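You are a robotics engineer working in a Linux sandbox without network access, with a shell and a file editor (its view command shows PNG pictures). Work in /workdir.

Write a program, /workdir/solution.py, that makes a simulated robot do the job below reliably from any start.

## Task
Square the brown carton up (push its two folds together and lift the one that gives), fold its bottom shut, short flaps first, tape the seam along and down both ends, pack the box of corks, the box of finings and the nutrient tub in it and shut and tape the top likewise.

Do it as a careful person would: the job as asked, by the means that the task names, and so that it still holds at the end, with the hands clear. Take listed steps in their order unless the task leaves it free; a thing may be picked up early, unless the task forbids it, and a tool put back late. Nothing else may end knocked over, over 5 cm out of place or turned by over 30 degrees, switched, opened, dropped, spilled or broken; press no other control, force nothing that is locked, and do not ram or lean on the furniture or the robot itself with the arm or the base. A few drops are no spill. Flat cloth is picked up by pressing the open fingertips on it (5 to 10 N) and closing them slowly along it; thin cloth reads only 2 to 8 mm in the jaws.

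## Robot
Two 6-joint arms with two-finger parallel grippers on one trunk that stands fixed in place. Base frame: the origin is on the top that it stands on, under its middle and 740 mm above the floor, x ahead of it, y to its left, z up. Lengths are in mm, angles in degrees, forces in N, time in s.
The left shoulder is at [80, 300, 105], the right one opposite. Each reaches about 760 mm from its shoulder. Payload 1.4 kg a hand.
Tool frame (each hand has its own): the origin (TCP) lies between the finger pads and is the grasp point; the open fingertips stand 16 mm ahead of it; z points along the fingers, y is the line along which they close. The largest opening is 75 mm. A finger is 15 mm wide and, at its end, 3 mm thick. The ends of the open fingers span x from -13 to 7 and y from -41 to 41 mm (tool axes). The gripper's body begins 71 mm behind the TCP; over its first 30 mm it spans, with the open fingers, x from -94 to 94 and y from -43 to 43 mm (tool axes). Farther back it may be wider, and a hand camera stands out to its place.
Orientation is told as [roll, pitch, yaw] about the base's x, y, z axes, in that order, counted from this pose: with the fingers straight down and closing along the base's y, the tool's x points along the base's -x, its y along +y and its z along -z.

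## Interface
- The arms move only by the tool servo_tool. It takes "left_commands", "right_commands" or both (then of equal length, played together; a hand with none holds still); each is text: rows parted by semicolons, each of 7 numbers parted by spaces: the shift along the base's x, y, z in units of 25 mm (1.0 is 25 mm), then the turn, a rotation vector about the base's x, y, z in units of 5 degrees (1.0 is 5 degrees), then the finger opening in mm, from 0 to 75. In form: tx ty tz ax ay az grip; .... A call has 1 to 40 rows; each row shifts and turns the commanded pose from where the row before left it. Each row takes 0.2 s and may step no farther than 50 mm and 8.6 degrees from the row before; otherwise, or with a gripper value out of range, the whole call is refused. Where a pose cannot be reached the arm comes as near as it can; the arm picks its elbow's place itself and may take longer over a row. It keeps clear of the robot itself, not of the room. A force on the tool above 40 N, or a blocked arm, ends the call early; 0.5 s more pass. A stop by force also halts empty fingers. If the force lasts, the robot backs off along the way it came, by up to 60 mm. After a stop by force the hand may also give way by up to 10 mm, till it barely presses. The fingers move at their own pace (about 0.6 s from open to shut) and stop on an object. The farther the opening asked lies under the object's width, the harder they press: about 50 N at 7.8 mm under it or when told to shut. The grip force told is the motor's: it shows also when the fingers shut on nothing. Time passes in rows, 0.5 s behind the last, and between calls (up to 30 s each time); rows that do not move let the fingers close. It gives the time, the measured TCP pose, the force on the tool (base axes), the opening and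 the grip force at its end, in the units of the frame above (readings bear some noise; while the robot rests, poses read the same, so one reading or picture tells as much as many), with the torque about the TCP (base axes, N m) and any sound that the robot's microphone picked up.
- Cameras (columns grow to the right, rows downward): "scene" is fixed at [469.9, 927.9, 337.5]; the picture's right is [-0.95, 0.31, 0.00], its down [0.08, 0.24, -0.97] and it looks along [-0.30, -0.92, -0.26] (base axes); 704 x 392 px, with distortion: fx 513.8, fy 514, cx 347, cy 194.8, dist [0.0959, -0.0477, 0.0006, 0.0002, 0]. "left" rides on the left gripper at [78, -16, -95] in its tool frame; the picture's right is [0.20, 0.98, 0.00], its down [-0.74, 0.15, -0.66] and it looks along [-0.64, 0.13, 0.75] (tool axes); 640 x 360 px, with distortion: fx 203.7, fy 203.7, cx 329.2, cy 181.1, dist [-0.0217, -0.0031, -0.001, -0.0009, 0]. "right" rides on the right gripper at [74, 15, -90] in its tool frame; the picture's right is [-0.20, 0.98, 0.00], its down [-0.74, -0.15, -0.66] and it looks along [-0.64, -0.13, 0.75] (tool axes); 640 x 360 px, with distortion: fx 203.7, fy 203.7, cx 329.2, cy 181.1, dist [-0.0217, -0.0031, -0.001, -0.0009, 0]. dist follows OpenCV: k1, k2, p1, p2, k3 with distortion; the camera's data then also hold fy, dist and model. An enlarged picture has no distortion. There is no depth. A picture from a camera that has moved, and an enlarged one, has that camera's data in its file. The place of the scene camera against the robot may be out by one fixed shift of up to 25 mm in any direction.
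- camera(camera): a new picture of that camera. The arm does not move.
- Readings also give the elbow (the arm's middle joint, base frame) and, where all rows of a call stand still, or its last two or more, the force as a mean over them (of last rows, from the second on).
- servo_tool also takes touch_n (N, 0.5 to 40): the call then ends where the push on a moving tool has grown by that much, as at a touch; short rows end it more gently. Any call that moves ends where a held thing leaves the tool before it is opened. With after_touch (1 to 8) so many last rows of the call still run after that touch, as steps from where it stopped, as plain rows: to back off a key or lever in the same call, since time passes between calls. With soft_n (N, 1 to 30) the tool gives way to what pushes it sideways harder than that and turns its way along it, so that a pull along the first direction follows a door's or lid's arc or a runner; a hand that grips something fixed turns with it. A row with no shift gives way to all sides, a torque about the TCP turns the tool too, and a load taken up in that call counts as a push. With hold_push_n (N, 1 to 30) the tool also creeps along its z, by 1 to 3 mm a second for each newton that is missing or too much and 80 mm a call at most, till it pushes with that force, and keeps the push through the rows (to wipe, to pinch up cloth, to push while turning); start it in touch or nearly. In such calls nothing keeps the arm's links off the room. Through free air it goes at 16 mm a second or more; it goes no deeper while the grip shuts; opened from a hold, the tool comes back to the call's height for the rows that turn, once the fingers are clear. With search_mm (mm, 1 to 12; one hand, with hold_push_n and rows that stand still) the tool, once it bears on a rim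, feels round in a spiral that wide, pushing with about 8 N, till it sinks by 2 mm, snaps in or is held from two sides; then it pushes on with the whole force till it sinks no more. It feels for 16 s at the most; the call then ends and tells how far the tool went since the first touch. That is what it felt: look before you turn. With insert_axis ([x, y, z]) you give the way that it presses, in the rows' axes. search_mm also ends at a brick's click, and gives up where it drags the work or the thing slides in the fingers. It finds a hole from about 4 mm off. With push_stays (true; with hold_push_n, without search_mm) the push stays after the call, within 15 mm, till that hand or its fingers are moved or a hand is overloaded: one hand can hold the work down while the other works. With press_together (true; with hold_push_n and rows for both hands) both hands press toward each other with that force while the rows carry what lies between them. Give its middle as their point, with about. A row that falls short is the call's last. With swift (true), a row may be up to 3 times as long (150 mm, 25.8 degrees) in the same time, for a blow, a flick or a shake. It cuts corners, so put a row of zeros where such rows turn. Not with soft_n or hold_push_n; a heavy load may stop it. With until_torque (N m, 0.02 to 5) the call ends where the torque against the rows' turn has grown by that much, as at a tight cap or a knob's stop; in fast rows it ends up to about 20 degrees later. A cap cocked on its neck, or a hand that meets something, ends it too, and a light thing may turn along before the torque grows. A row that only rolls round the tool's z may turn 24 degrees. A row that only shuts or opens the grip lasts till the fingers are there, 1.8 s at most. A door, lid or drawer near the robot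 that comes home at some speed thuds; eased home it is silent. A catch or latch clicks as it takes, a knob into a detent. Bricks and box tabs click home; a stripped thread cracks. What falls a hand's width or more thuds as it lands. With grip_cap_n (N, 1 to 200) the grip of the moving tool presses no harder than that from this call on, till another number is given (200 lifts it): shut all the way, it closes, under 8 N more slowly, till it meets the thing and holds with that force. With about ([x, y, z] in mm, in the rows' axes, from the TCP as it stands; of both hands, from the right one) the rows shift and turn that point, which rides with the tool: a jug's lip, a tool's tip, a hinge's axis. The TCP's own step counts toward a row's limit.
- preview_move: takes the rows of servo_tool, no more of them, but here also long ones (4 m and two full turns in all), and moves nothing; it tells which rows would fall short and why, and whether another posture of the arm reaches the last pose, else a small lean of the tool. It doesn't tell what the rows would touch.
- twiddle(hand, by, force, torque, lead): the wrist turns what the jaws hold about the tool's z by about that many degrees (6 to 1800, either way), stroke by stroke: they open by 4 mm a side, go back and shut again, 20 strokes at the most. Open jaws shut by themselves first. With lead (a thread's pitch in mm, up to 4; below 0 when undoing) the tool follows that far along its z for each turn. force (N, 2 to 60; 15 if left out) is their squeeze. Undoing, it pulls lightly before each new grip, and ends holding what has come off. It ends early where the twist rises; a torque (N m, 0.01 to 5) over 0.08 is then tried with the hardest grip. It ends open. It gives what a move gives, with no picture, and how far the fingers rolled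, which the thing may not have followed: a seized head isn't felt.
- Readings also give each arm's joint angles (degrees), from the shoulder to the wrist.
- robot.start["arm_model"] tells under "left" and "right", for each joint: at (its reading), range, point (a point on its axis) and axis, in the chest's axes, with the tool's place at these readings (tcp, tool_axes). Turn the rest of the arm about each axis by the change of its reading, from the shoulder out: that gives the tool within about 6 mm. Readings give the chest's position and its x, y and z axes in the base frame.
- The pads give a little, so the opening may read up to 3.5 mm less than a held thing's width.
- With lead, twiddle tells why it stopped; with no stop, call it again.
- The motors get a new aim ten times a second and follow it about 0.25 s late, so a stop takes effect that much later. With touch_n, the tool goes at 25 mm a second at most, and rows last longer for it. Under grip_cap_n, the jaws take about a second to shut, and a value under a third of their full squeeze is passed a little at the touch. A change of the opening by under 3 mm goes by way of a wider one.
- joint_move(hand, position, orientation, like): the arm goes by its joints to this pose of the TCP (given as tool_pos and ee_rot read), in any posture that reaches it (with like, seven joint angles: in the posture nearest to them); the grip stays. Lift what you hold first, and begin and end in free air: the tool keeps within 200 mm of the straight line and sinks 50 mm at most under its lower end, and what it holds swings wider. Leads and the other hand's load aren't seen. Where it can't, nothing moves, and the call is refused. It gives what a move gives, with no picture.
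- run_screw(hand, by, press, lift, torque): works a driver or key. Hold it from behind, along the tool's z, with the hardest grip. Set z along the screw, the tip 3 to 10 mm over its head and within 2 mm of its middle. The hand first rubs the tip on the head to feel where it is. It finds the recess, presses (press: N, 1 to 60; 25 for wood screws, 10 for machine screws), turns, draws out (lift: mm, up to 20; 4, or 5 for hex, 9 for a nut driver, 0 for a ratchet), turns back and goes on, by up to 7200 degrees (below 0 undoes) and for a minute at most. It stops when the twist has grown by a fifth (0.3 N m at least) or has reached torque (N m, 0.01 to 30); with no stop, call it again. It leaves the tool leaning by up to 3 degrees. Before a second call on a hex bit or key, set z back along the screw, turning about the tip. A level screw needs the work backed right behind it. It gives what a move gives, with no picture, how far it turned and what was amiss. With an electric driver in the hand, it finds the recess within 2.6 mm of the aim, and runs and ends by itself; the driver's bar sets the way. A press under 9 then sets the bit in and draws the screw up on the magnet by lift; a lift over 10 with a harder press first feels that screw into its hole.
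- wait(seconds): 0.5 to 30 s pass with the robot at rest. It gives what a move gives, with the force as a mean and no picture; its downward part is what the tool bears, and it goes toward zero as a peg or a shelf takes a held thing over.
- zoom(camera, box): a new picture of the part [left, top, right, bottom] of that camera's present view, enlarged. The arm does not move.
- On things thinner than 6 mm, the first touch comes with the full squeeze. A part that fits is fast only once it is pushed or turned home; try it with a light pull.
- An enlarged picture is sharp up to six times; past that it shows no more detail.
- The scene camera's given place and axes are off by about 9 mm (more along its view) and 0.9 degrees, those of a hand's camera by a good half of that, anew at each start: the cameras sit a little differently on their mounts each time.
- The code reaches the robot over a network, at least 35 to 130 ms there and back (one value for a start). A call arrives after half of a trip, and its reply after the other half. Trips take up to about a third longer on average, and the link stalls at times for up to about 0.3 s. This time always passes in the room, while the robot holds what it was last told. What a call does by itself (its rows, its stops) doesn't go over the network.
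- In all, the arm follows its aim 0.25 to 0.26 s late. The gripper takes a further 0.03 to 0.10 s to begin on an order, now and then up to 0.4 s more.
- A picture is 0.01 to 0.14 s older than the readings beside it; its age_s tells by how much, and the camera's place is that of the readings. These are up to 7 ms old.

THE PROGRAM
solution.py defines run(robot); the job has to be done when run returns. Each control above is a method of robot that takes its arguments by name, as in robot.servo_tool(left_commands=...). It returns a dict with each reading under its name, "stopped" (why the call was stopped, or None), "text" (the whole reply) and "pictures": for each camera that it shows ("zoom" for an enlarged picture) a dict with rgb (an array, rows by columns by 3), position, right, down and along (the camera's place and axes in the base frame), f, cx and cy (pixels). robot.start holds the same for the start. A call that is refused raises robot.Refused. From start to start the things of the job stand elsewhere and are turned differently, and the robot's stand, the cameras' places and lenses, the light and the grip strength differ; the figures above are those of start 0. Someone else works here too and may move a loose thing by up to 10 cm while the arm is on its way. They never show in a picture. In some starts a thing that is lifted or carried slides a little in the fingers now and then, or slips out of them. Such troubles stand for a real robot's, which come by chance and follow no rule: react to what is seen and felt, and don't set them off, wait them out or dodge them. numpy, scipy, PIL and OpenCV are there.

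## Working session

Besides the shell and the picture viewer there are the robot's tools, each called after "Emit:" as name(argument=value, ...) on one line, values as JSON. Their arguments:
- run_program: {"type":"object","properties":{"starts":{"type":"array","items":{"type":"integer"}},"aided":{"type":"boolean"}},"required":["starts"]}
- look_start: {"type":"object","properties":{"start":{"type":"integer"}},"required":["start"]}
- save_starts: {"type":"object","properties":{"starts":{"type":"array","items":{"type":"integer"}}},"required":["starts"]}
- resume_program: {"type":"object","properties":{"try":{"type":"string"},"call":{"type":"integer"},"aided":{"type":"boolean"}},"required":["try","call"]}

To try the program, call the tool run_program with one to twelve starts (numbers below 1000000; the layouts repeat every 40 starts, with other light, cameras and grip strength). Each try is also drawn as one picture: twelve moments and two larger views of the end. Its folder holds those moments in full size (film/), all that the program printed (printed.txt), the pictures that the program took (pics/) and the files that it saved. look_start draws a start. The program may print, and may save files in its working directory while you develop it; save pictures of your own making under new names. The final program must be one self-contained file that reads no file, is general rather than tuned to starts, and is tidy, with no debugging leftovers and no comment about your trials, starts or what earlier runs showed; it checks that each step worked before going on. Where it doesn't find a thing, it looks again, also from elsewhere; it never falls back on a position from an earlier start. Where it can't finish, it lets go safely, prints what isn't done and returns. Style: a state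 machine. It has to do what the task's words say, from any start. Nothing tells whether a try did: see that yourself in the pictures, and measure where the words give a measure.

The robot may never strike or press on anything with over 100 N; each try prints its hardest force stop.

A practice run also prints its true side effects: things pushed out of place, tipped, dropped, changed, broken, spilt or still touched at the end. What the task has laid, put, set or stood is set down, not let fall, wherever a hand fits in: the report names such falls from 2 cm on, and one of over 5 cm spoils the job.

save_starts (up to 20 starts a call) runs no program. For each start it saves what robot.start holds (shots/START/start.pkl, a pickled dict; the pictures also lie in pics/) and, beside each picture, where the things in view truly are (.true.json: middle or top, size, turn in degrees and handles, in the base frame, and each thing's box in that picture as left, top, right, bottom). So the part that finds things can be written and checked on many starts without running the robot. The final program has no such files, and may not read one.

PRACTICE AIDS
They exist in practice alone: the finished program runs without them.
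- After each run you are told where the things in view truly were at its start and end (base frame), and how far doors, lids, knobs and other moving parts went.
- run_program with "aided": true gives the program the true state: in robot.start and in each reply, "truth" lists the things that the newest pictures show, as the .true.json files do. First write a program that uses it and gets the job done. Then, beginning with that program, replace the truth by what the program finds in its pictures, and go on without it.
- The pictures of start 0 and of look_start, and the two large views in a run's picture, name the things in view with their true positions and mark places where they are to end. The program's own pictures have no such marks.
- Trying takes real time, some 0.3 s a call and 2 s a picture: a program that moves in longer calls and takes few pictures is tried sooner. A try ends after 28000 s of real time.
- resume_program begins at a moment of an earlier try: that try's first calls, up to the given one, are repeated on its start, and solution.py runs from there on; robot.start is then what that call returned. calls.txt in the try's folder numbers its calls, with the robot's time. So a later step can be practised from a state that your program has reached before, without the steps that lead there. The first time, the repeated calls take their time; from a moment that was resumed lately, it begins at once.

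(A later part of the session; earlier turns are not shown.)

```bash
cd /workdir; cat p/4_sight*
```

```text
# --------------------------------------------------------------------------------------------
# Finding things: the edges of their shapes are fitted to those in the pictures
# --------------------------------------------------------------------------------------------

LENGTH, WIDTH, HEIGHT, FLAP = 220, 150, 101, 75
STILTS_RIM, UPRIGHT_RIM, FLOOR = 189, 114.8, 19.5
BOARD = vec(860, 330, BOARD_TOP)
GUN_SIZE, GUN_HEIGHT = vec(308, 126, 58), BOARD_TOP + 29
CORKS, FININGS, TUB = 'box of corks', 'box of finings', 'nutrient tub'
CARTON, GUN = 'carton', 'tape gun'
GUN_GRASP, GUN_ROLLER = vec(-42, -17, -9), vec(142.5, -48.5, 0)     # in the gun's frame
TAPE_ROLL = vec(37, 8, 0), ((37, 24), (54.5, 24), (54.5, -24))
GUN_RESTS = (GUN_HEIGHT, 0, 0), (66, -90, -18), (66, -90, -32), (70, 90, -8)     # hub's height, roll, pitch
ITEMS = {CORKS: vec(92, 48, 50), FININGS: vec(75, 36, 55), TUB: vec(50, 50, 64)}

# How much a pixel has of a thing's telling colour, from its red over green and green over blue.
COLOURS = {CORKS: lambda a, b: (.5 * b - a - .08) / .1,
           FININGS: lambda a, b: np.minimum(a - .5 * b - .2, b) / .15,
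           TUB: lambda a, b: np.minimum(a, -b - .05) / .15,
           GUN: lambda a, b: np.minimum(a - b - .3, b + .1) / .2}

Flaps = namedtuple('Flaps', 'right far left near')
OPEN, SHORTS_IN = Flaps(0, 0, 0, 0), Flaps(0, 90, 0, 90)
AJAR, SHUT = Flaps(54, 90, 54, 90), Flaps(90, 90, 90, 90)
FLAT = 2

# The angles that a flap can have: once it has been folded, it springs back only part of the way.
ANY_FOLD, UNCREASED, CREASED, TAPED = range(106), range(25), range(36, 106), range(90, 91)


class Shape(namedtuple('Shape', 'points tangents solids')):
    """Points along a thing's edges, the edges' directions there, and boxes that may hide them."""

    def __add__(self, other):
        return Shape(np.r_[self.points, other.points], np.r_[self.tangents, other.tangents],
                     self.solids + other.solids)

    def placed(self, origin, R):
        return Shape(origin + self.points @ R.T, self.tangents @ R.T,
                     [solid.placed(origin, R) for solid in self.solids])

    def seen_in(self, views):
        """Pairs of a view and the numbers of the points that it shows."""
        for view in views:
            seen = np.flatnonzero(view.shows(self.points))
            for solid in self.solids:
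                seen = seen[~solid.hides(self.points[seen], view.eye)]
            if len(seen) > 9:
                yield view, seen


def box_shape(box, spacing, axes=(0, 1, 2)):
    points, tangents = [], []
    for axis in axes:
        count = round(box.size[axis] / spacing)
        grid = vec(*itertools.product((np.arange(count) + .5) / count - .5, (-.5, .5), (-.5, .5)))
        points.append(np.roll(grid, axis, 1) * box.size)
        tangents.append(np.tile(box.R[:, axis], (len(grid), 1)))
    return Shape(box.centre + np.vstack(points) @ box.R.T, np.vstack(tangents), [box])


def drum_shape(centre, circles, spacing=10):
    """An upright cylinder with circles of (radius, height) on it."""
    angles = np.arange(0, 360, spacing)
    out = np.c_[cos(angles), sin(angles), 0 * angles]
    radii, heights = vec(*circles).T
    core = vec(1.35 * radii.max(), 1.35 * radii.max(), 2 * heights.max())
    return Shape(np.vstack([centre + radius * out + height * UP for radius, height in circles]),
                 np.tile(np.cross(UP, out), (len(circles), 1)),
                 [Box(centre, core, rot_z(angle)) for angle in (0, 30, 60)])


class Carton(namedtuple('Carton', 'frame opening flaps')):
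    """The carton's place, the angle between its walls, and the angles of its upper flaps.

    While it stands, its frame lies in the middle of its rim, with x along the seam. While it
    lies, the frame is that of the wall underneath, with x toward the bottom flaps.
    """

    @property
    def lies(self):
        return self.frame.origin[2] <= BOARD_TOP

    @property
    def upright(self):
        return self.frame.origin[2] == UPRIGHT_RIM

    @property
    def upper_side(self):
        return 'top' if self.upright else 'bottom'

    def at(self, x, y, yaw):
        return self._replace(frame=Frame((x, y, self.frame.origin[2]), yaw))

    def folded(self, **angles):
        return self._replace(flaps=self.flaps._replace(**angles))

    def room(self):
        if self.lies:
            shift, height = WIDTH * cos(self.opening), WIDTH * sin(self.opening) + 10
            return Box(self.frame(0, shift / 2, height / 2), vec(252, 228 + abs(shift), height), self.frame.R)
        top = self.frame.origin[2] + min(FLAP, 8 + FLAP * cos(min(self.flaps.left, self.flaps.right)))
        return Box(vec(*self.frame.origin[:2], top / 2), vec(228, 158, top), self.frame.R)

    def shape(self):
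        long, short = vec(LENGTH, 0, 0), WIDTH * vec(cos(self.opening), sin(self.opening), 0)
        plates = []
        for k, (side, beside) in enumerate(((long, -short), (short, long), (-long, short), (-short, -long))):
            along, length, height = unit(side), (LENGTH, WIDTH)[k % 2], HEIGHT - 7 * (k % 2)
            out = vec(along[1], -along[0], 0)
            middle = beside / 2 + 2 * out
            plates.append(box_shape(Box(middle, vec(length, 4, height), np.c_[along, out, UP]), 16, (0, 2)))
            for way, angle in ((UP, self.flaps[k]), (-UP, 90 * self.upright)):
                reach, face = way * cos(angle) - out * sin(angle), out * cos(angle) + way * sin(angle)
                flap = Box(middle + (height * way + FLAP * reach) / 2, vec(length - 3, 4, FLAP),
                           np.c_[along, face, reach])
                # The sides of a short flap always run along other edges, so they tell nothing.
                plates.append(box_shape(flap, 16, (0,) if k % 2 and not self.lies else (0, 2)))
        shape = sum(plates[1:], plates[0])
        on_side = np.roll(np.eye(3), 1, 0)
        placing = (on_side @ short / 2 + 4 * UP, on_side) if self.lies else (-HEIGHT / 2 * UP, np.eye(3))
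        return shape.placed(*placing).placed(self.frame.origin, self.frame.R)


SHAPES = {CORKS: box_shape(Box(ZERO, ITEMS[CORKS], np.eye(3)), 7),
          FININGS: box_shape(Box(ZERO, ITEMS[FININGS], np.eye(3)), 7),
          TUB: drum_shape(ZERO, ((25, 32), (25, 21), (23.5, -32))),
          GUN: drum_shape(*TAPE_ROLL) + box_shape(Box(vec(-88, -17, 0), vec(130, 21, 22), np.eye(3)), 7)}

Match = namedtuple('Match', 'score pose')


def trace(view, points, tangents):
    """Pixels of edge points, and the directions across the edges there."""
    pixels = view.project(points)
    return pixels, unit(view.project(points + tangents) - pixels + 1e-9)[..., ::-1] * (1, -1)


def agreement(edges, pixels, normals):
    """From 1 where the picture has an edge that runs as expected, to -1 where one crosses it."""
    values, x, y = sample(edges, pixels), normals[..., 0], normals[..., 1]
    return values[..., 0] * (x * x - y * y) + values[..., 1] * 2 * x * y


def agreements(shape, views, slack=0, spacing=.01):
    """The agreement of each point in sight, at its best within some pixels across its edge.

    Of points that lie closer in a picture than a spacing, only one counts.
    """
    values = [np.zeros(10)]
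    for view, seen in shape.seen_in(views):
        pixels, normals = trace(view, shape.points[seen], shape.tangents[seen])
        beside = pixels + np.arange(-slack, slack + 1)[:, None, None] * normals
        apart = np.unique(pixels // spacing @ (1, 1e6), return_index=True)[1]
        values.append(agreement(view.edges, beside, normals).max(0)[apart])
    return np.concatenate(values)


def evidence(shape, views, spacing=.01):
    return (agreements(shape, views, 1, spacing) - .08).sum()


def sweep(shape, views, shifts, step):
    """A rough score for each of many shifts of a shape, which lie a step apart."""
    middle, total = shape.placed(shifts.mean(0), np.eye(3)), np.zeros(len(shifts))
    for view in views:
        seen = np.flatnonzero(~np.any([solid.hides(middle.points, view.eye) for solid in middle.solids], 0))
        seen = np.random.default_rng(0).permutation(seen)[:max(40, 400 // len(views))]
        blur = round(.4 * step * view.focal[0] / norm(middle.points.mean(0) - view.eye))
        pixels, normals = trace(view, shifts[:, None] + shape.points[seen], shape.tangents[seen])
        total += agreement(view.soft_edges(blur), pixels, normals).sum(1) / (len(seen) + 1)
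    return total


def grid(centre, reach, step):
    """Level places round a centre, as far as a reach along x and y."""
    x, y = (step * np.arange(-(r // step), r // step + 1) for r in np.broadcast_to(reach, 2))
    return centre + vec(*itertools.product(x, y, (0,)))


def fit(shape_at, views, pose, doubt, reaches=(24, 12, 6, 6)):
    """Shifts the numbers of a pose till the shape's edges lie on those of the pictures."""
    first = pose = vec(*pose)
    doubt, across = vec(*doubt), np.linspace(-1, 1, 17)
    for reach in reaches:
        shape = shape_at(pose)
        nudged = np.array([shape_at(pose + nudge).points for nudge in np.eye(len(pose)) * .1])
        strengths, slopes = [np.zeros((0, len(across)))], [np.zeros((0, len(pose)))]
        for view, seen in shape.seen_in(views):
            pixels, normals = trace(view, shape.points[seen], shape.tangents[seen])
            span = max(3, reach * view.scale(shape.points[seen]))
            beside = pixels[:, None] + span * across[:, None] * normals[:, None]
            strengths.append(agreement(view.soft_edges(int(span / 8)), beside, normals[:, None]))
            slopes.append(((view.project(nudged[:, seen]) - pixels) * normals).sum(-1).T / (.1 * span))
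        strength, slope = np.maximum(np.vstack(strengths), 0)**2, np.vstack(slopes)
        change = np.zeros(len(pose))
        for width in np.geomspace(.5, .2, 12):
            pull = strength * np.exp(-.5 * ((across - (slope @ change)[:, None]) / width)**2)
            pull = pull / (pull.sum(1, keepdims=True) + .15) / width**2 / 20
            change = np.linalg.solve(slope.T * pull.sum(1) @ slope + np.diag(doubt**-2),
                                     slope.T @ (pull @ across) - (pose - first) / doubt**2)
        pose = pose + change
    return Match(agreements(shape_at(pose), views).mean(), pose)


def best(matches):
    return max(matches, key=lambda match: match.score, default=Match(0, None))


def sure(match, least, name):
    if match.score < least:
        raise Trouble(f'the {name} is not to be seen')
    return match.pose


def fit_level(shape, views, frame, reach):
    """Fits the (x, y, yaw) of a shape that only slides and turns."""
    return fit(lambda pose: shape.placed(vec(*pose[:2], frame.origin[2]), rot_z(pose[2])), views,
               (*frame.origin[:2], frame.yaw), (.8 * reach, .8 * reach, 5), (reach, .55 * reach, 6, 5))


def search(shape, views, places, step, yaws, count):
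    """The best (x, y, yaw) of a level shape: a few unlike ones of many are fitted closely."""
    scores = np.ravel([sweep(shape.placed(ZERO, rot_z(yaw)), views, places, step) for yaw in yaws])
    poses, matches = vec(*[(x, y, yaw) for yaw in yaws for x, y, _ in places]), []
    for _ in range(count):
        start = poses[scores.argmax()]
        scores[norm((poses - start) * (1, 1, 3), axis=1) < 40] = -np.inf
        matches.append(fit_level(shape, views, Frame((*start[:2], places[0, 2]), start[2]), 1.6 * step))
    return best(matches)


def clearest(views, points, count):
    """The views that show most of some points, and from nearest."""
    merits = [view.shows(points).mean() / norm(points.mean(0) - view.eye) for view in views]
    return [views[i] for i in np.argsort(merits)[::-1][:count] if merits[i] > 0]


def colour_votes(name, views, points):
    """For each point, how much of a thing's colour the views show round it."""
    total, count = 0, .5 + len(views) / 12
    for view in views:
        colour = np.clip(COLOURS[name](*cv2.split(view.tones())[1:]), 0, 1) * view.clear
        seen = view.shows(points)
        total += seen * np.sqrt(sample(blurred(colour, 4), view.project(points)))
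        count += seen
    return total / count


def find_board(views):
    places = grid(vec(320, 120, BOARD_TOP / 2), (80, 230), 12)
    match = search(box_shape(Box(ZERO, BOARD, np.eye(3)), 20, (0, 1)), views[::2], places, 12, range(80, 101, 2), 14)
    x, y, yaw = sure(match, .2, 'packing board')
    return Box(vec(x, y, BOARD_TOP / 2), BOARD, rot_z(yaw))


def fit_item(views, name, box, doubt):
    match = fit(lambda pose: SHAPES[name].placed(pose[:3], rot(pose[3:]) @ box.R),
                views, (*box.centre, 0, 0, 0), doubt, (12, 8, 6, 5))
    return Match(match.score, Box(match.pose[:3], box.size, rot(match.pose[3:]) @ box.R))


def refit_item(views, name, box):
    """Finds a thing that rests as it did, within a finger's breadth of where it was."""
    return best(fit_item(views, name, box._replace(centre=start), (8, 8, 1, 1, 1, 6))
                for start in grid(box.centre, 13, 13))


def find_item(views, name, floors, hint=None):
    """Tries every way for a thing to rest, round a hint and wherever its colour shows."""
    shape, size = SHAPES[name], ITEMS[name]
    points = np.vstack([grid(vec(310, -160, z), (260, 390), 10) for z in (30, 45, 60)])
    votes, matches = colour_votes(name, views, points), []
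    if hint is not None:
        votes[norm(points - hint, axis=1).argmin()] = 1
    while votes.max() > .08 and len(matches) < 20 and best(matches).score < .52:
        spot = points[votes.argmax()]
        votes[norm(points - spot, axis=1) < 60] = 0
        near = clearest(views, grid(spot, 40, 20), 10)
        places, options = grid(spot * LEVEL, 36, 6), []
        for floor in floors:
            places[floor.distance(places + UP) < 0, 2] = floor.size[2]
        for rest in (np.eye(3), rot_x(90), rot_y(90))[:2 if name == TUB else 3]:
            for yaw in range(0, 180 if name != TUB else 1 if rest[2, 2] > .5 else 360, 12):
                R, height = rot_z(yaw) @ rest, abs(rest[2]) @ size / 2 * UP
                scores = sweep(shape.placed(height, R), near, places, 6)
                options.append(Match(scores.max(), Box(places[scores.argmax()] + height, size, R)))
        for _, box in sorted(options, key=lambda option: -option.score)[:5]:
            score, box = fit_item(near, name, box, (10, 10, 5, 6, 6, 10))
            top = box.centre + 12 * UP
            is_corks = name != CORKS and colour_votes(CORKS, near, grid(top, 16, 8)).mean() > .2
            matches.append(Match(0 if is_corks else score, box))
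    return sure(best(matches), .3 if hint is None else .48, name)


def find_packed(views, name, frame):
    """Roughly where a thing lies in the open carton, if its colour stands out from the card and shows there."""
    if views and name != FININGS:
        points = vec(*[frame(*point) for z in (40, 55, 70) for point in grid((z - UPRIGHT_RIM) * UP, (100, 60), 10)])
        votes = colour_votes(name, views, points)
        if votes.max() > .35:
            return Box(points[votes > .9 * votes.max()].mean(0), ITEMS[name], frame.R)
    return None


def find_gun(views):
    """The red hub of the tape roll tells where the gun lies, and the red handle how it is turned."""
    points = grid(vec(320, 420, GUN_HEIGHT + 24), (220, 290), 10)
    hub = points[colour_votes(GUN, views, points + grid(ZERO, 20, 20)[::2, None]).sum(0).argmax()]
    near = clearest(views, grid(hub, 120, 40), 10)
    handle = np.linspace((-175, -25, -13), (-75, -25, -13), 9)
    heading = colour_votes(GUN, near, hub + vec(*[handle @ rot_z(yaw).T for yaw in range(360)])).sum(1).argmax()
    match = search(SHAPES[GUN], near, grid(hub - 24 * UP, 56, 8), 8, heading + np.arange(-18, 19, 6), 3)
    x, y, yaw = sure(match, .3, GUN)
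    return Frame((x, y, GUN_HEIGHT), yaw)


def spot_gun(views):
    """Some point of the tape gun's red handle or hub, wherever on the table it may have got to."""
    points = np.vstack([grid(vec(330, 300, z), (290, 400), 10) for z in range(10, 80, 15)])
    return points[colour_votes(GUN, views, points).argmax()]


def find_fallen_gun(views):
    """The tape gun on its plate or standing on its roll, as a box."""
    hubs, matches = grid(spot_gun(views) * LEVEL, 180, 10), []
    for height, roll, pitch in GUN_RESTS:
        options = []
        for yaw in range(0, 360, 6):
            R = rot_z(yaw) @ rot_y(pitch) @ rot_x(roll)
            places = hubs + height * UP - R @ TAPE_ROLL[0]
            red = colour_votes(GUN, views, places[:, None] + np.linspace((-140, -17, 0), (-50, -17, 0), 5) @ R.T)
            options += [(red[k].mean(), Box(places[k], GUN_SIZE, R)) for k in np.argsort(red.mean(1))[-6:]]
        options = [box for _, box in sorted(options, key=lambda option: option[0])[-30:]]
        matches += [fit_item(views, GUN, box, (12, 12, 6, 6, 6, 6)) for box in options]
    return sure(best(matches), .25, GUN)


def fit_held_gun(views, arm):
    """Origin and axes of the held tape gun in the tool frame."""
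    def placing(slip):
        R = rot(slip[3:]) @ tool(180, 90).T
        return slip[:3] - R @ GUN_GRASP, R

    shape, hand = drum_shape(*TAPE_ROLL, 3), arm.pose(views[0].q)
    match = best(fit(lambda slip: shape.placed(*placing(slip)).placed(*hand), views, (x, 0, z, 0, 0, 0),
                     (10, 1, 8, 2, 2, 1), (4, 2, 1, 1)) for x in range(-21, 36, 7) for z in range(-8, 30, 7))
    return placing(sure(match, .25, GUN))


def find_flat(views):
    places = grid(vec(320, 170, BOARD_TOP), (130, 230), 14)
    shape = Carton(Frame((0, -WIDTH / 2, 0), 0), FLAT, OPEN).shape()
    match = search(shape, clearest(views, places, 14), places, 14, range(-180, 180, 5), 8)
    x, y, yaw = sure(match, .25, CARTON)
    return Carton(Frame(Frame((x, y, BOARD_TOP), yaw)(0, -WIDTH / 2, 0), yaw), FLAT, OPEN)


def search_carton(views, guess, reach, turn, count):
    shape = guess.at(0, 0, 0).shape()
    places, yaws = grid(guess.frame.origin * LEVEL, reach, 14), np.arange(-turn, turn + 1, 5)
    match = search(shape, views, places, 14, guess.frame.yaw + yaws, count)
    return Match(match.score, guess.at(*match.pose))


def flap_evidence(views, carton, flap):
    """The carton's edges should show, and none should on the face of the flap."""
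    shape = carton.shape()
    plate = shape.solids[3 * Flaps._fields.index(flap) + 1]
    spread = np.linspace(-.4, .4, 14)
    face = plate.centre + vec(*itertools.product(spread, (-.5, .5), spread)) * plate.size @ plate.R.T
    clutter = sum((norm(sample(view.edges, view.project(face[seen])), axis=1)**2 - .08).sum()
                  for view, seen in shape._replace(points=face).seen_in(views))
    return evidence(shape, views) - .5 * clutter


def find_flap(views, carton, flap, span=ANY_FOLD):
    """The carton with one of its flaps at the angle that suits the pictures best."""
    return max((carton.folded(**{flap: angle}) for angle in span[::-3]), key=partial(flap_evidence, views, flap=flap))


def find_carton(views, frames):
    """The carton near one of some frames, with the angles that its walls and upper flaps have.

    Each frame comes with the angles that the long flaps can have in it.
    """
    matches = []
    for frame, span in frames.items():
        if frame.origin[2] == BOARD_TOP:
            matches += [(search_carton(views, Carton(frame, opening, OPEN), 126, 40, 2), span)
                        for opening in (FLAT, 20, 40, 55, 70, 87)]
        else:
            matches += [(search_carton(views, Carton(frame, 90, flaps), 126, 60, 3), span)
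                        for flaps in (OPEN, SHORTS_IN, AJAR, SHUT) if flaps.left in span]
    (_, rough), span = max(matches, key=lambda match: match[0].score)
    for flap in () if rough.lies else 2 * ('left', 'right', 'far', 'near'):
        rough = find_flap(views, rough, flap, span if flap in ('left', 'right') else ANY_FOLD)

    def carton_at(pose):
        return Carton(rough.at(*pose[:3]).frame, pose[3], Flaps(*pose[4:]))

    start = *rough.frame.origin[:2], rough.frame.yaw, rough.opening, *rough.flaps
    doubt = (10, 10, 5, rough.opening / 5, .1, .1, .1, .1) if rough.lies else (10, 10, 5, 3, 5, 5, 5, 5)
    return carton_at(sure(fit(lambda pose: carton_at(pose).shape(), views, start, doubt, (14, 8, 6, 6)), .24, CARTON))


def carton_stays(views, carton):
    """Whether close pictures, which show only a part of the carton, fit the place that it had."""
    x, y, _ = carton.frame.origin
    here = fit_level(carton.at(0, 0, 0).shape(), views, Frame((x, y, 0), carton.frame.yaw), 10)
    found = carton.at(*here.pose)
    if here.score < .26:
        rival = search_carton(views, carton, 112, 15, 4).pose
        if evidence(rival.shape(), views, 10) > 1.3 * evidence(found.shape(), views, 10):
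            found = rival
    return here.score > .12 and found.frame.near(carton.frame, 12, 5)


def bare_spots(views, frame):
    """How many spots of the seam and of both ends are no deeper in colour than the card beside them."""
    spots = [(vec(x, 0, 3), UP) for x in range(-100, 101, 20)] + [
        (vec(end * (LENGTH / 2 + 4), 0, -depth), vec(end, 0, 0)) for end in (-1, 1) for depth in (10, 28, 46)]
    strips, bare = ((-52, -45, -38), (-12, 7, 12), (38, 45, 52)), 0
    brown = {view: view.tones()[..., 1:].sum(2) for view in views}
    for spot, out in spots:
        points = vec(*[[frame(*spot + shift * out[::-1] + (0, y, 0)) for y in strip for shift in (-4, 0, 4)]
                       for strip in strips])
        depths = [np.median(sample(brown[view], view.project(points)), 1) @ (-.5, 1, -.5)
                  for view in views if unit(frame.local(view.eye) - spot) @ out > .15 and view.shows(points).all()]
        bare += not depths or np.mean(depths) < .2
    return bare
```

```bash
cd /workdir; sed -n 1,520p p/5_job.py
```

```text
# --------------------------------------------------------------------------------------------
# The job
# --------------------------------------------------------------------------------------------

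SURVEY_POSTURES = {
    'left': [(40, -5, 10, 70, -25, -60), (48, -29, 24, 58, -56, -103), (55, 5, 0, 75, -45, -100),
             (13, -19, 6, 81, -50, -108), (2, -35, 38, 53, -40, -96), (-7, -34, 38, 69, -45, -93),
             (-6, -21, 13, 85, -44, -87), (0, 6, 3, 65, -49, -105), (-40, 4, -4, 72, -26, -107),
             (-36, -2, 11, 51, -18, -101), (-35, -6, 26, 36, -62, -72), (-21, -4, 5, 83, -46, -22),
             (-69, 27, -28, 78, 58, 80), (-55, 8, 10, 70, 53, 106), (-67, -26, 14, 82, 26, 106),
             (-19, -18, 8, 68, 41, 107), (15, -10, 15, 70, 35, 95)],
    'right': [(-20, 0, 10, 60, 15, 30), (-30, 0, 5, 78, 42, 90), (-11, -7, 17, 74, 39, 85),
              (11, -31, 30, 64, 36, 92), (9, -2, 22, 39, 60, 85), (20, -5, 5, 52, 29, 111),
              (19, 40, -53, 80, 69, 87), (28, 10, 4, 67, 39, 81), (28, -11, 11, 77, 45, 95),
              (21, -3, 7, 73, 24, 73), (37, 13, -20, 82, 10, 73), (35, -2, -11, 83, 41, 54),
              (50, 19, -16, 80, 24, 24), (42, -21, -2, 80, -4, -81), (65, 9, 8, 65, -51, -98),
              (52, -31, 29, 63, -47, -99)]}
EYES = {'left': (vec(160, 220, 370), vec(370, 250, 330)),
        'right': (vec(150, -150, 360), vec(370, -230, 330))}
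END_EYES = {'left': (vec(330, 250, 360), vec(560, 290, 250)),
            'right': (vec(330, -230, 350), vec(70, -150, 280))}
OTHER_END_EYES = {'left': (vec(600, 220, 200), vec(70, 170, 260)),
                  'right': (vec(600, -130, 220), vec(260, -120, 380))}
FAR_EYES = {'left': (vec(400, 150, 340), vec(540, 170, 270))}
GUN_EYES = {'left': (vec(420, 360, 270), vec(330, 560, 280), vec(200, 480, 320))}
ROUND_A_THING = vec((60, 70, 190), (40, -80, 190), (-60, 20, 220))

# Where the carton is put for each step, so that both hands can reach it.
SQUARING = Frame((347, -28, BOARD_TOP), 23)
CROSSWISE = Frame((328, -8, STILTS_RIM), -75)
LENGTHWISE = Frame((323, 52, STILTS_RIM), 13)
PACKING = Frame((322, 45, UPRIGHT_RIM), 10)

# The work needs the room between these two lines for itself.
WORK_RIGHT, WORK_LEFT = -290, 425

GUN_BALLS = [(80, -23, -7, 58), (150, 15, -7, 32), (182, 32, -7, 28), (-40, 0, -7, 20), (-95, 0, -7, 20)]
GUN_MASS, GUN_HANDLE = .37, 22
FOLDING = (0, 10, 20, 30, 40, 50, 60, 75, 88)

# Ways into the carton as (x, y, height, tilt); the last point is where the thing is set down.
# They leave the far end empty, where the short flap has to be bent right over.
BERTHS = {'end': [(-50, -5, 210, 0), (-55, 0, 160, 0), (-72, -5, 125, 0), (-79, -10, 87, 0)],
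          'left': [(-15, -5, 200, 15), (-6, 15, 165, 18), (4, 22, 135, 22), (10, 25, 110, 26),
                   (10, 26, 85, 26), (4, 26, 0, 26)],
          'right': [(-15, 0, 200, -8), (-6, -10, 165, -14), (5, -18, 135, -16), (12, -22, 110, -18),
                    (12, -23, 80, -18), (4, -23, 0, -18)]}

STEPS = ('squaring the carton up', 'folding the bottom shut', 'taping the bottom',
         *(f'packing the {name}' for name in ITEMS), 'folding the top shut', 'taping the top',
         'putting the tape gun back')
MOST_STATES, MOST_TROUBLES, MOST_TAPINGS = 170, 14, 3

Grasp = namedtuple('Grasp', 'merit goal width')


class Roller:
    """Steers the roller of the held tape gun in the frame of the shut carton's top."""

    def __init__(self, body, top):
        self.body, self.arm, self.top = body, body.left, top
        self.trim = ZERO

    def goal(self, place, lean, force=ZERO):
        for less in range(12):
            R = self.top.R @ rot_y(lean - less) @ tool(-90, 0)
            p = self.top(*place) - R @ self.arm.contact
            if self.arm.joints_for(p, R)[1] > 5:
                break
        return Goal(p, R, None, self.top.along(*force))

    def where(self):
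        return self.top.local(self.arm.where(self.arm.contact))

    def to(self, x, z, lean, push=0, press=0, within=8):
        """Goes to a point of the seam's plane, and makes up for drag where it exerts no force.

        A push away from the robot would slide the carton, so the right hand meets it.
        """
        against = self.top.along(-.4 * max(push, 0), 0, self.body.right.force[2])
        free = vec(abs(push) < 1.5, 1, press < 1.5)
        for _ in range(4):
            self.body.go(self.goal(vec(x, 0, z) + self.trim, lean, vec(push, 0, -press)),
                         Goal(force=against) if norm(against - self.body.right.force) > .1 else None, step=5)
            miss = vec(x, 0, z) - self.where()
            self.trim = np.clip(self.trim + np.clip(.6 * miss * free, -7, 7), -20, 20)
            if np.abs(miss * free).max() < within:
                break
        if (np.abs(miss) > (32, 25, 30)).any():
            raise Trouble('the roller of the tape gun does not follow the carton')
        return self.where()

    def ease(self, x, z, lean, press=0):
        """Takes the force off, and with it what has been added to make up for drag."""
        self.trim = self.trim * (0, 1, 0)
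        self.body.go(left=self.goal(vec(x, 0, z) + self.trim, lean, -press * UP), step=5)

    def find_wall(self, expected, touch):
        """Shifts the frame after a carton that has been felt off its place."""
        self.top = Frame(self.top(touch[0] - expected, 0, 0), self.top.yaw)


class Job:
    """A state machine: each state is a method that does its step and returns the next state."""

    def __init__(self, robot):
        self.body = Body(robot)
        self.left, self.right = self.body.arms
        self.to_do, self.troubles, self.alarmed = list(STEPS), 0, False
        self.survey_views, self.board = [], None
        self.items, self.set_down, self.packed = {}, {}, {}
        self.in_hand = self.last_moved = None
        self.gun = self.gun_home = self.gun_place = self.gun_in_hand = self.roller = None
        self.carton = self.destination = None
        self.long_flaps = {'bottom': UNCREASED, 'top': UNCREASED}
        self.least_fold, self.bends, self.tapings = 84, 0, 0

    def run(self):
        state = self.survey
        for _ in range(MOST_STATES):
            state = self.enter(state)
            if not state or self.troubles > MOST_TROUBLES:
                break
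        self.finish()

    def enter(self, state):
        try:
            return state()
        except Trouble as trouble:
            print(f'{state.__name__}: {trouble}')
            self.troubles += 1
            return {self.survey: self.survey, self.take_gun: self.seek_gun}.get(state, self.recover)

    def tick_off(self, step):
        self.to_do = [other for other in self.to_do if other != step]

    def finish(self):
        for arm in self.body.arms:
            with contextlib.suppress(Trouble):
                self.free_hand(arm)
        print('Not done: ' + ', '.join(self.to_do) if self.to_do else 'The job is done.')

    # ---- Knowing where things are ----

    @property
    def frame(self):
        return self.carton.frame

    def note_item(self, name, box):
        self.items[name] = self.body.obstacles[name] = box

    def note_gun(self, gun):
        self.gun = gun
        self.body.obstacles[GUN] = Box(gun.origin, GUN_SIZE, gun.R)

    def note_carton(self, carton, destination=None):
        """While the carton is being moved, it may be at either end of its way."""
        self.carton, self.destination = carton, destination or carton
        self.body.obstacles.update({CARTON: carton.room(), 'destination': self.destination.room()})

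    def inspect(self, target, arms, eyes=EYES):
        """Pictures of a place from several sides; after each trouble the sides differ a little."""
        chance, views = np.random.default_rng(self.troubles), []
        for places in zip(*(eyes[arm.name] for arm in arms)):
            for arm, eye in zip(arms, places):
                with contextlib.suppress(Trouble):
                    self.body.face(arm, eye + chance.normal(0, min(25, 6 * self.troubles), 3), target)
            views += self.body.pictures(*arms)
        return views

    def roam(self, arm):
        """Pictures from all over the table."""
        body, views = self.body, []
        chance = np.random.default_rng(self.troubles)
        for q in SURVEY_POSTURES[arm.name]:
            q = vec(*q) + chance.uniform(-6, 6, 6) * (1, 0, 0, 0, 1, 1) * bool(self.troubles)
            with contextlib.suppress(Trouble):
                if not body.obstacles or body.clearance(arm, q, 75)[0] > 25:
                    body.move(arm, Goal(*arm.pose(q), 75))
                    views += body.pictures(arm)
        return views

    def seek(self, find, arm, views):
        """Finds a thing in some pictures, or else in more from elsewhere."""
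        with contextlib.suppress(Trouble):
            return find(views)
        return find(views + self.roam(arm))

    def locate_carton(self, arms, eyes=EYES):
        frames = {carton.frame: self.long_flaps[carton.upper_side] for carton in (self.carton, self.destination)}
        room = self.destination.room()
        views = self.inspect(room.centre if self.destination.lies else self.destination.frame(0, 0, -30), arms, eyes)
        self.note_carton(self.seek(partial(find_carton, frames=frames), self.left, views))
        return views

    def locate_gun(self):
        views = self.inspect(self.gun_place.origin, [self.left], GUN_EYES)
        self.note_gun(self.seek(find_gun, self.left, views))

    def is_inside(self, point):
        return self.carton.upright and self.carton.room().distance(point) < -10

    def locate_item(self, name):
        """Looks closely where a thing should be, and failing that all over the table."""
        def look_inside():
            eyes = [self.frame(x, -15, 240) for x in (-50, 30)] if self.carton.upright else []
            return self.inspect(self.frame(0, 0, -70), [self.right], {'right': eyes})

        floor = Box(self.frame(0, 0, FLOOR / 2 - UPRIGHT_RIM), vec(LENGTH, WIDTH, FLOOR), self.frame.R)
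        floors = [self.board, floor] if self.carton.upright else [self.board]
        for _ in range(2):
            place = self.items[name].centre
            inner = look_inside() if self.is_inside(place) else []
            views = inner or self.inspect(place, [self.right], {'right': place + ROUND_A_THING})
            with contextlib.suppress(Trouble):
                self.note_item(name, find_packed(inner, name, self.frame) or find_item(views, name, floors, place))
                break
            inner = [] if inner else look_inside()
            self.note_item(name, find_packed(inner, name, self.frame)
                           or find_item(views + inner + self.roam(self.right), name, floors))
        if self.is_inside(self.items[name].centre):
            self.packed[name] = self.frame.local(self.items.pop(name).centre)
            del self.body.obstacles[name]
            self.tick_off(f'packing the {name}')

    def confirm(self, in_place, name):
        """Ends a step whose last look before touching is amiss, unless the thing was just sought."""
        self.alarmed = not in_place and not self.alarmed
        if self.alarmed:
            raise Trouble(f'the {name} does not seem to be where it was')
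        return in_place

    def approach_carton(self, left, right):
        for arm, goal in ((self.right, right), (self.left, left)):
            self.body.move(arm, goal)
        self.confirm(carton_stays(self.body.pictures(*self.body.arms), self.carton), CARTON)

    def expect_arrival(self, arms, within, what):
        if any(norm(arm.where(arm.contact) - arm.p - arm.R @ arm.contact) > within for arm in arms):
            raise Trouble(what)

    def survey(self):
        views = self.survey_views = self.survey_views[-33:] + self.roam(self.left) + self.roam(self.right)
        if not calibrate(self.body.arms, views):
            raise Trouble('the pictures of the two hands do not agree')
        self.board = find_board(views)
        self.note_carton(find_flat(views))
        for name in ITEMS:
            self.note_item(name, find_item(views, name, [self.board]))
        self.note_gun(find_gun(views))
        self.gun_home = self.gun_place = self.gun
        if self.gun.origin[1] < WORK_LEFT:
            aside = min(WORK_LEFT + 25, self.board.points()[:, 1].max() - 38)
            self.gun_place = Frame((self.board.centre[0] + 55, aside, GUN_HEIGHT), self.gun.yaw)
        self.survey_views = []
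        return self.make_room

    # ---- Getting out of trouble ----

    def free_hand(self, arm):
        """Takes a hand away from what it touches, and sets down what it holds."""
        body = self.body
        if arm.held and arm.width < (GUN_HANDLE if arm is self.left else self.in_hand[1].size.min()) - 8:
            arm.let_go()
            if arm is self.right:
                name, held = self.in_hand
                self.items[name] = held._replace(centre=vec(*arm.where()[:2], 35))
        pinches = not arm.held and arm.grip == 0 and arm.width > 1
        here = Goal(*arm.pose(), min(75, arm.width + 25) if pinches else None)
        body.go_one(arm, here, hold=2)
        back = UP if arm.held else unit(UP - 2 * here.R[:, 2])
        with contextlib.suppress(Trouble):
            for distance in (35, 70, 100, 130):
                if body.clearance(arm, arm.q)[0] < 10:
                    body.go_one(arm, arm.leaning(here.p + distance * back, here.R), step=12)
        if arm.held and arm is self.left:
            self.lay_gun()
        elif arm.held:
            self.set_aside()
        arm.let_go()
        body.move(arm, arm.rest)

    def recover(self):
        self.body.wait(1)
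        self.body.obstacles[CARTON] = self.carton._replace(flaps=OPEN).room()
        try:
            self.free_hand(self.left)
        finally:
            self.free_hand(self.right)
        return self.seek_all

    def seek_gun(self):
        self.body.wait(1)
        self.free_hand(self.left)
        self.locate_gun()
        return self.check_shut

    def seek_all(self):
        self.locate_carton(self.body.arms)
        self.locate_gun()
        for name in list(self.items):
            self.locate_item(name)
        return self.make_room

    # ---- Handling the three things ----

    def best_grasp(self, name, box, packing=False):
        """The way to take a thing from above that keeps farthest from its neighbours."""
        arm, upright = self.right, np.abs(box.R[2]).argmax()
        down = -box.R[:, upright] * np.sign(box.R[2, upright])
        across, along = sorted((k for k in range(3) if k != upright), key=lambda k: box.size[k])
        width, reach = box.size[across], max(0, box.size[along] / 2 - 26)
        round_top = name == TUB and upright == 2
        rise = 4 if name == TUB and not round_top else box.size[upright] / 2 - 9
        level = np.c_[np.cross(box.R[:, across], down), box.R[:, across], down]
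        grip, grasps = min(75, width + 22), []
        for turn, lean, sway, offset in itertools.product(
                range(0, 360, 15 if round_top else 180),
                (0,) if packing else (0, -12, 12, -24, 24, -34, 34),
                (0,) if packing or round_top else (0, -9, 9),
                (min(reach, 9),) if packing else {0, reach, -reach}):
            R = level @ rot_z(turn)
            goal = Goal(box.centre - R @ (offset, 0, rise), R @ rot_y(lean) @ rot_x(sway), grip)
            if arm.can_reach(goal):
                q, margin = arm.joints_for(goal.p, goal.R)
                gap = self.body.clearance(arm, q, grip, (name,), table=False)[0]
                merit = (min(gap, 14) + .3 * min(margin, 12) - .15 * abs(lean) - .6 * abs(sway)
                         - .1 * abs(offset) - .01 * abs(q[5]))
                grasps.append(Grasp(merit, goal, width))
        return max(grasps, key=lambda grasp: grasp.merit, default=Grasp(-np.inf, None, width))

    def reach_for(self, arm, name, goal, heights):
        """Lowers a hand round a thing, looking twice on the way. Returns where the thing lies."""
        body, box = self.body, self.body.obstacles[name]
        body.move(arm, arm.above(goal._replace(grip=75), heights[0]))
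        for height in heights:
            if height < heights[0]:
                body.go_one(arm, arm.above(goal, height), step=12)
                body.settle(arm)
            score, seen = refit_item(body.pictures(arm), name, box)
            in_place = score > .4 and norm(seen.centre - box.centre) < 25
            if not in_place:
                break
            turn = seen.R @ box.R.T
            goal, box = Goal(seen.centre + turn @ (goal.p - box.centre), turn @ goal.R, goal.grip), seen
        self.confirm(in_place, name)
        if norm(arm.above(goal, heights[-1]).p - arm.p) > 3:
            body.go_one(arm, arm.above(goal, heights[-1]), step=12)
            body.settle(arm)
        body.go_one(arm, goal, step=8)
        return box

    def pick(self, name, packing=False):
        """Lifts a thing with the right hand. Returns how it lies in the tool frame."""
        body, arm = self.body, self.right
        grasp = self.best_grasp(name, self.items[name], packing)
        if grasp.goal is None:
            raise Trouble(f'the {name} is out of reach')
        box = self.items[name] = self.reach_for(arm, name, grasp.goal, (70, 32))
        self.expect_arrival([arm], 14, f'the fingers do not get round the {name}')
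        p, R = arm.pose()
        body.go(right=Goal(grip=0), grip_cap_n=20)
        if abs(arm.width - grasp.width + 1) > 7:
            raise Trouble(f'the {name} is not in the fingers')
        held = Box((box.centre - p) @ R * (1, 0, 1), box.size, arm.R.T @ box.R)
        del body.obstacles[name]
        self.in_hand = name, held
        arm.held = [(*centre, grasp.width / 2 + 6) for centre in
                    held._replace(size=np.maximum(box.size - grasp.width, 0)).points()]
        body.go(right=arm.above(Goal(arm.p, arm.R), 85), step=15)
        return held

    def parking_goal(self, name, held):
        """Where to set a held thing down: flat, in a row to the right of the working area.

        Where its grasp is too awkward for that, it goes to a place where it can be taken anew.
        """
        arm = self.right
        axes = self.items[name].R
        upright = np.abs(axes[2]).argmax()
        up = axes[:, upright] * np.sign(axes[2, upright])
        axes = Rotation.align_vectors([UP], [up])[0].as_matrix() @ axes
        long = axes[:, max((k for k in range(3) if k != upright), key=lambda k: held.size[k])]
        rows = np.arange(WORK_RIGHT - 32, min(WORK_RIGHT - 55, self.board.points()[:, 1].min() - 65), -10)
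        for y, x in (*itertools.product(rows, range(230, 460, 5)),
                     *itertools.product(range(-200, -80, 20), range(300, 400, 20))):
            options = []
            for turn in range(0, 360, 30 if name == TUB else 180):
                box = Box(vec(x, y, held.size[upright] / 2 - 2), held.size, rot_z(turn - bearing(long)) @ axes)
                edge = self.board._replace(size=self.board.size + 900 * UP).distance(box.points(3))
                if edge.max() < -8:
                    box = box._replace(centre=box.centre + BOARD_TOP * UP)
                elif edge.min() < 8:
                    continue
                if any(other.distance(box.points(5)).min() < 20 for other in self.body.obstacles.values()):
                    continue
                R = box.R @ held.R.T
                goal = Goal(box.centre - R @ held.centre, R)
                q, margin = arm.joints_for(goal.p, R)
                if margin > 6 and self.body.clearance(arm, q, table=False)[0] > 10:
                    options.append((norm(q - arm.q), goal, box))
            if options:
                _, goal, box = min(options, key=lambda option: option[0])
                if self.best_grasp(name, box.placed(vec(-15, 0, 0), np.eye(3)), packing=True).goal:
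                    return goal, box
        raise Trouble(f'there is no room to set the {name} aside')

    def set_aside(self):
        body, arm, (name, held) = self.body, self.right, self.in_hand
        goal, box = self.parking_goal(name, held)
        body.move(arm, arm.above(goal, 85))
        body.go(right=[arm.above(goal, 20), goal], step=10, hold=1)
        body.go(right=Goal(grip=min(75, arm.width + 16)))
        arm.let_go()
        self.note_item(name, box)
        self.set_down[name] = box.centre
        body.go(right=arm.above(goal, 70), step=15)

    def push_clear(self, name, way):
        """Pushes a thing along its length, away from the robot's foot that leaves no room for a finger."""
        body, arm, box = self.body, self.right, self.items[name]
        outward = unit(box.centre * LEVEL)
        behind = box.centre * LEVEL - (np.abs(way @ box.R) @ box.size / 2 + 20) * way + 5 * outward + 30 * UP
        start = Goal(behind, tool(bearing(-way), 90), 20)
        body.move(arm, arm.above(start, 80))
        body.go(right=[start, Goal(behind + 70 * way + 8 * outward), Goal(behind + 55 * way + 80 * UP)], step=8)
        self.note_item(name, box.placed(55 * way, np.eye(3)))
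        self.locate_item(name)

    def is_parked(self, name):
        box = self.items[name]
        return (norm(box.centre - self.set_down.get(name, ZERO)) < 25 and box.points()[:, 1].max() < WORK_RIGHT + 15
                and self.best_grasp(name, box, packing=True).goal)

    def make_room(self):
        """Moves the thing that is easiest to take, though not the same one twice running."""
        merits = {name: min(8, self.best_grasp(name, box).merit)
                  for name, box in self.items.items() if not self.is_parked(name)}
        if not merits:
            return self.check_carton if self.gun.near(self.gun_place, 25, 12) else self.shift_gun
        name = self.last_moved = max(merits, key=lambda name: (name != self.last_moved, merits[name]))
        box = self.items[name]
        length = unit(box.R[:, (box.size * (np.abs(box.R[2]) < .7)).argmax()] * LEVEL)
        if merits[name] < 2 and box.distance(20 * UP) < FOOT_RADIUS + 28 and abs(length @ unit(box.centre)) < .6:
            self.push_clear(name, length * np.sign(length @ (1, -1, 0)))
        else:
            self.pick(name)
            self.set_aside()
        return self.make_room

    # ---- Handling the tape gun ----

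    def measure_gun(self):
        """The gun may slide in the fingers, so the place of its roller is taken from a picture."""
        origin, R = self.gun_in_hand = fit_held_gun(self.body.pictures(self.left), self.left)
        self.left.contact = origin + R @ GUN_ROLLER

    def fetch_gun(self):
        body, arm = self.body, self.left
        gun = self.reach_for(arm, GUN, Goal(self.gun(*GUN_GRASP), tool(self.gun.yaw + 180, 90), 56), (110, 45))
        body.go(left=Goal(grip=0))
        if abs(arm.width - GUN_HANDLE) > 6:
            raise Trouble('the tape gun is not in the fingers')
        arm.mass, arm.mass_centre, arm.held = GUN_MASS, vec(50, 0, 0), GUN_BALLS
        self.gun_in_hand = (gun.centre - arm.p) @ arm.R, arm.R.T @ gun.R
        del body.obstacles[GUN]
        body.go(left=arm.above(Goal(arm.p, arm.R), 100), step=15)
        self.measure_gun()

    def lay_gun(self):
        body, arm = self.body, self.left
        R = self.gun_place.R @ self.gun_in_hand[1].T
        goal = Goal(self.gun_place.origin - R @ self.gun_in_hand[0], R)
        body.move(arm, arm.above(goal, 80))
        body.go(left=arm.above(goal, 25), step=12)
        body.settle(arm)
        body.go(left=goal, step=8, hold=1)
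        arm.let_go()
        body.go(left=goal)
        body.go(left=Goal(grip=56))
        self.note_gun(self.gun_place)
        body.go(left=arm.above(goal, 100))

    def shift_gun(self):
        self.fetch_gun()
        self.lay_gun()
        self.locate_gun()
        return self.make_room

    # ---- Choosing the next step from what the carton looks like ----

    def check_carton(self):
        self.locate_carton(self.body.arms)
        frame, opening, flaps = self.carton
        if opening < 10 and not frame.near(SQUARING, 14, 4):
            return self.drag
        if opening < 78:
            return self.square_up
        self.tick_off('squaring the carton up')
        if self.carton.lies:
            return self.stand_up
        if min(flaps.left, flaps.right) > 68:
            return self.check_tape
        if max(flaps.left, flaps.right) > 30:
            return self.fold_longs
        if self.carton.upright:
            place, state = PACKING, self.pack if self.items else self.fold_top_shorts
        elif min(flaps.near, flaps.far) < self.least_fold:
            place, state = CROSSWISE, self.fold_bottom_shorts
        else:
            place, state = LENGTHWISE, self.fold_longs
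        if frame.near(place, 22, 8):
            return state
        self.note_carton(self.carton, self.carton._replace(frame=place))
        return self.slide_carton

    # ---- Squaring the carton up ----

    def drag(self):
        """Slides the flat carton toward its place under a fingertip of each hand."""
```

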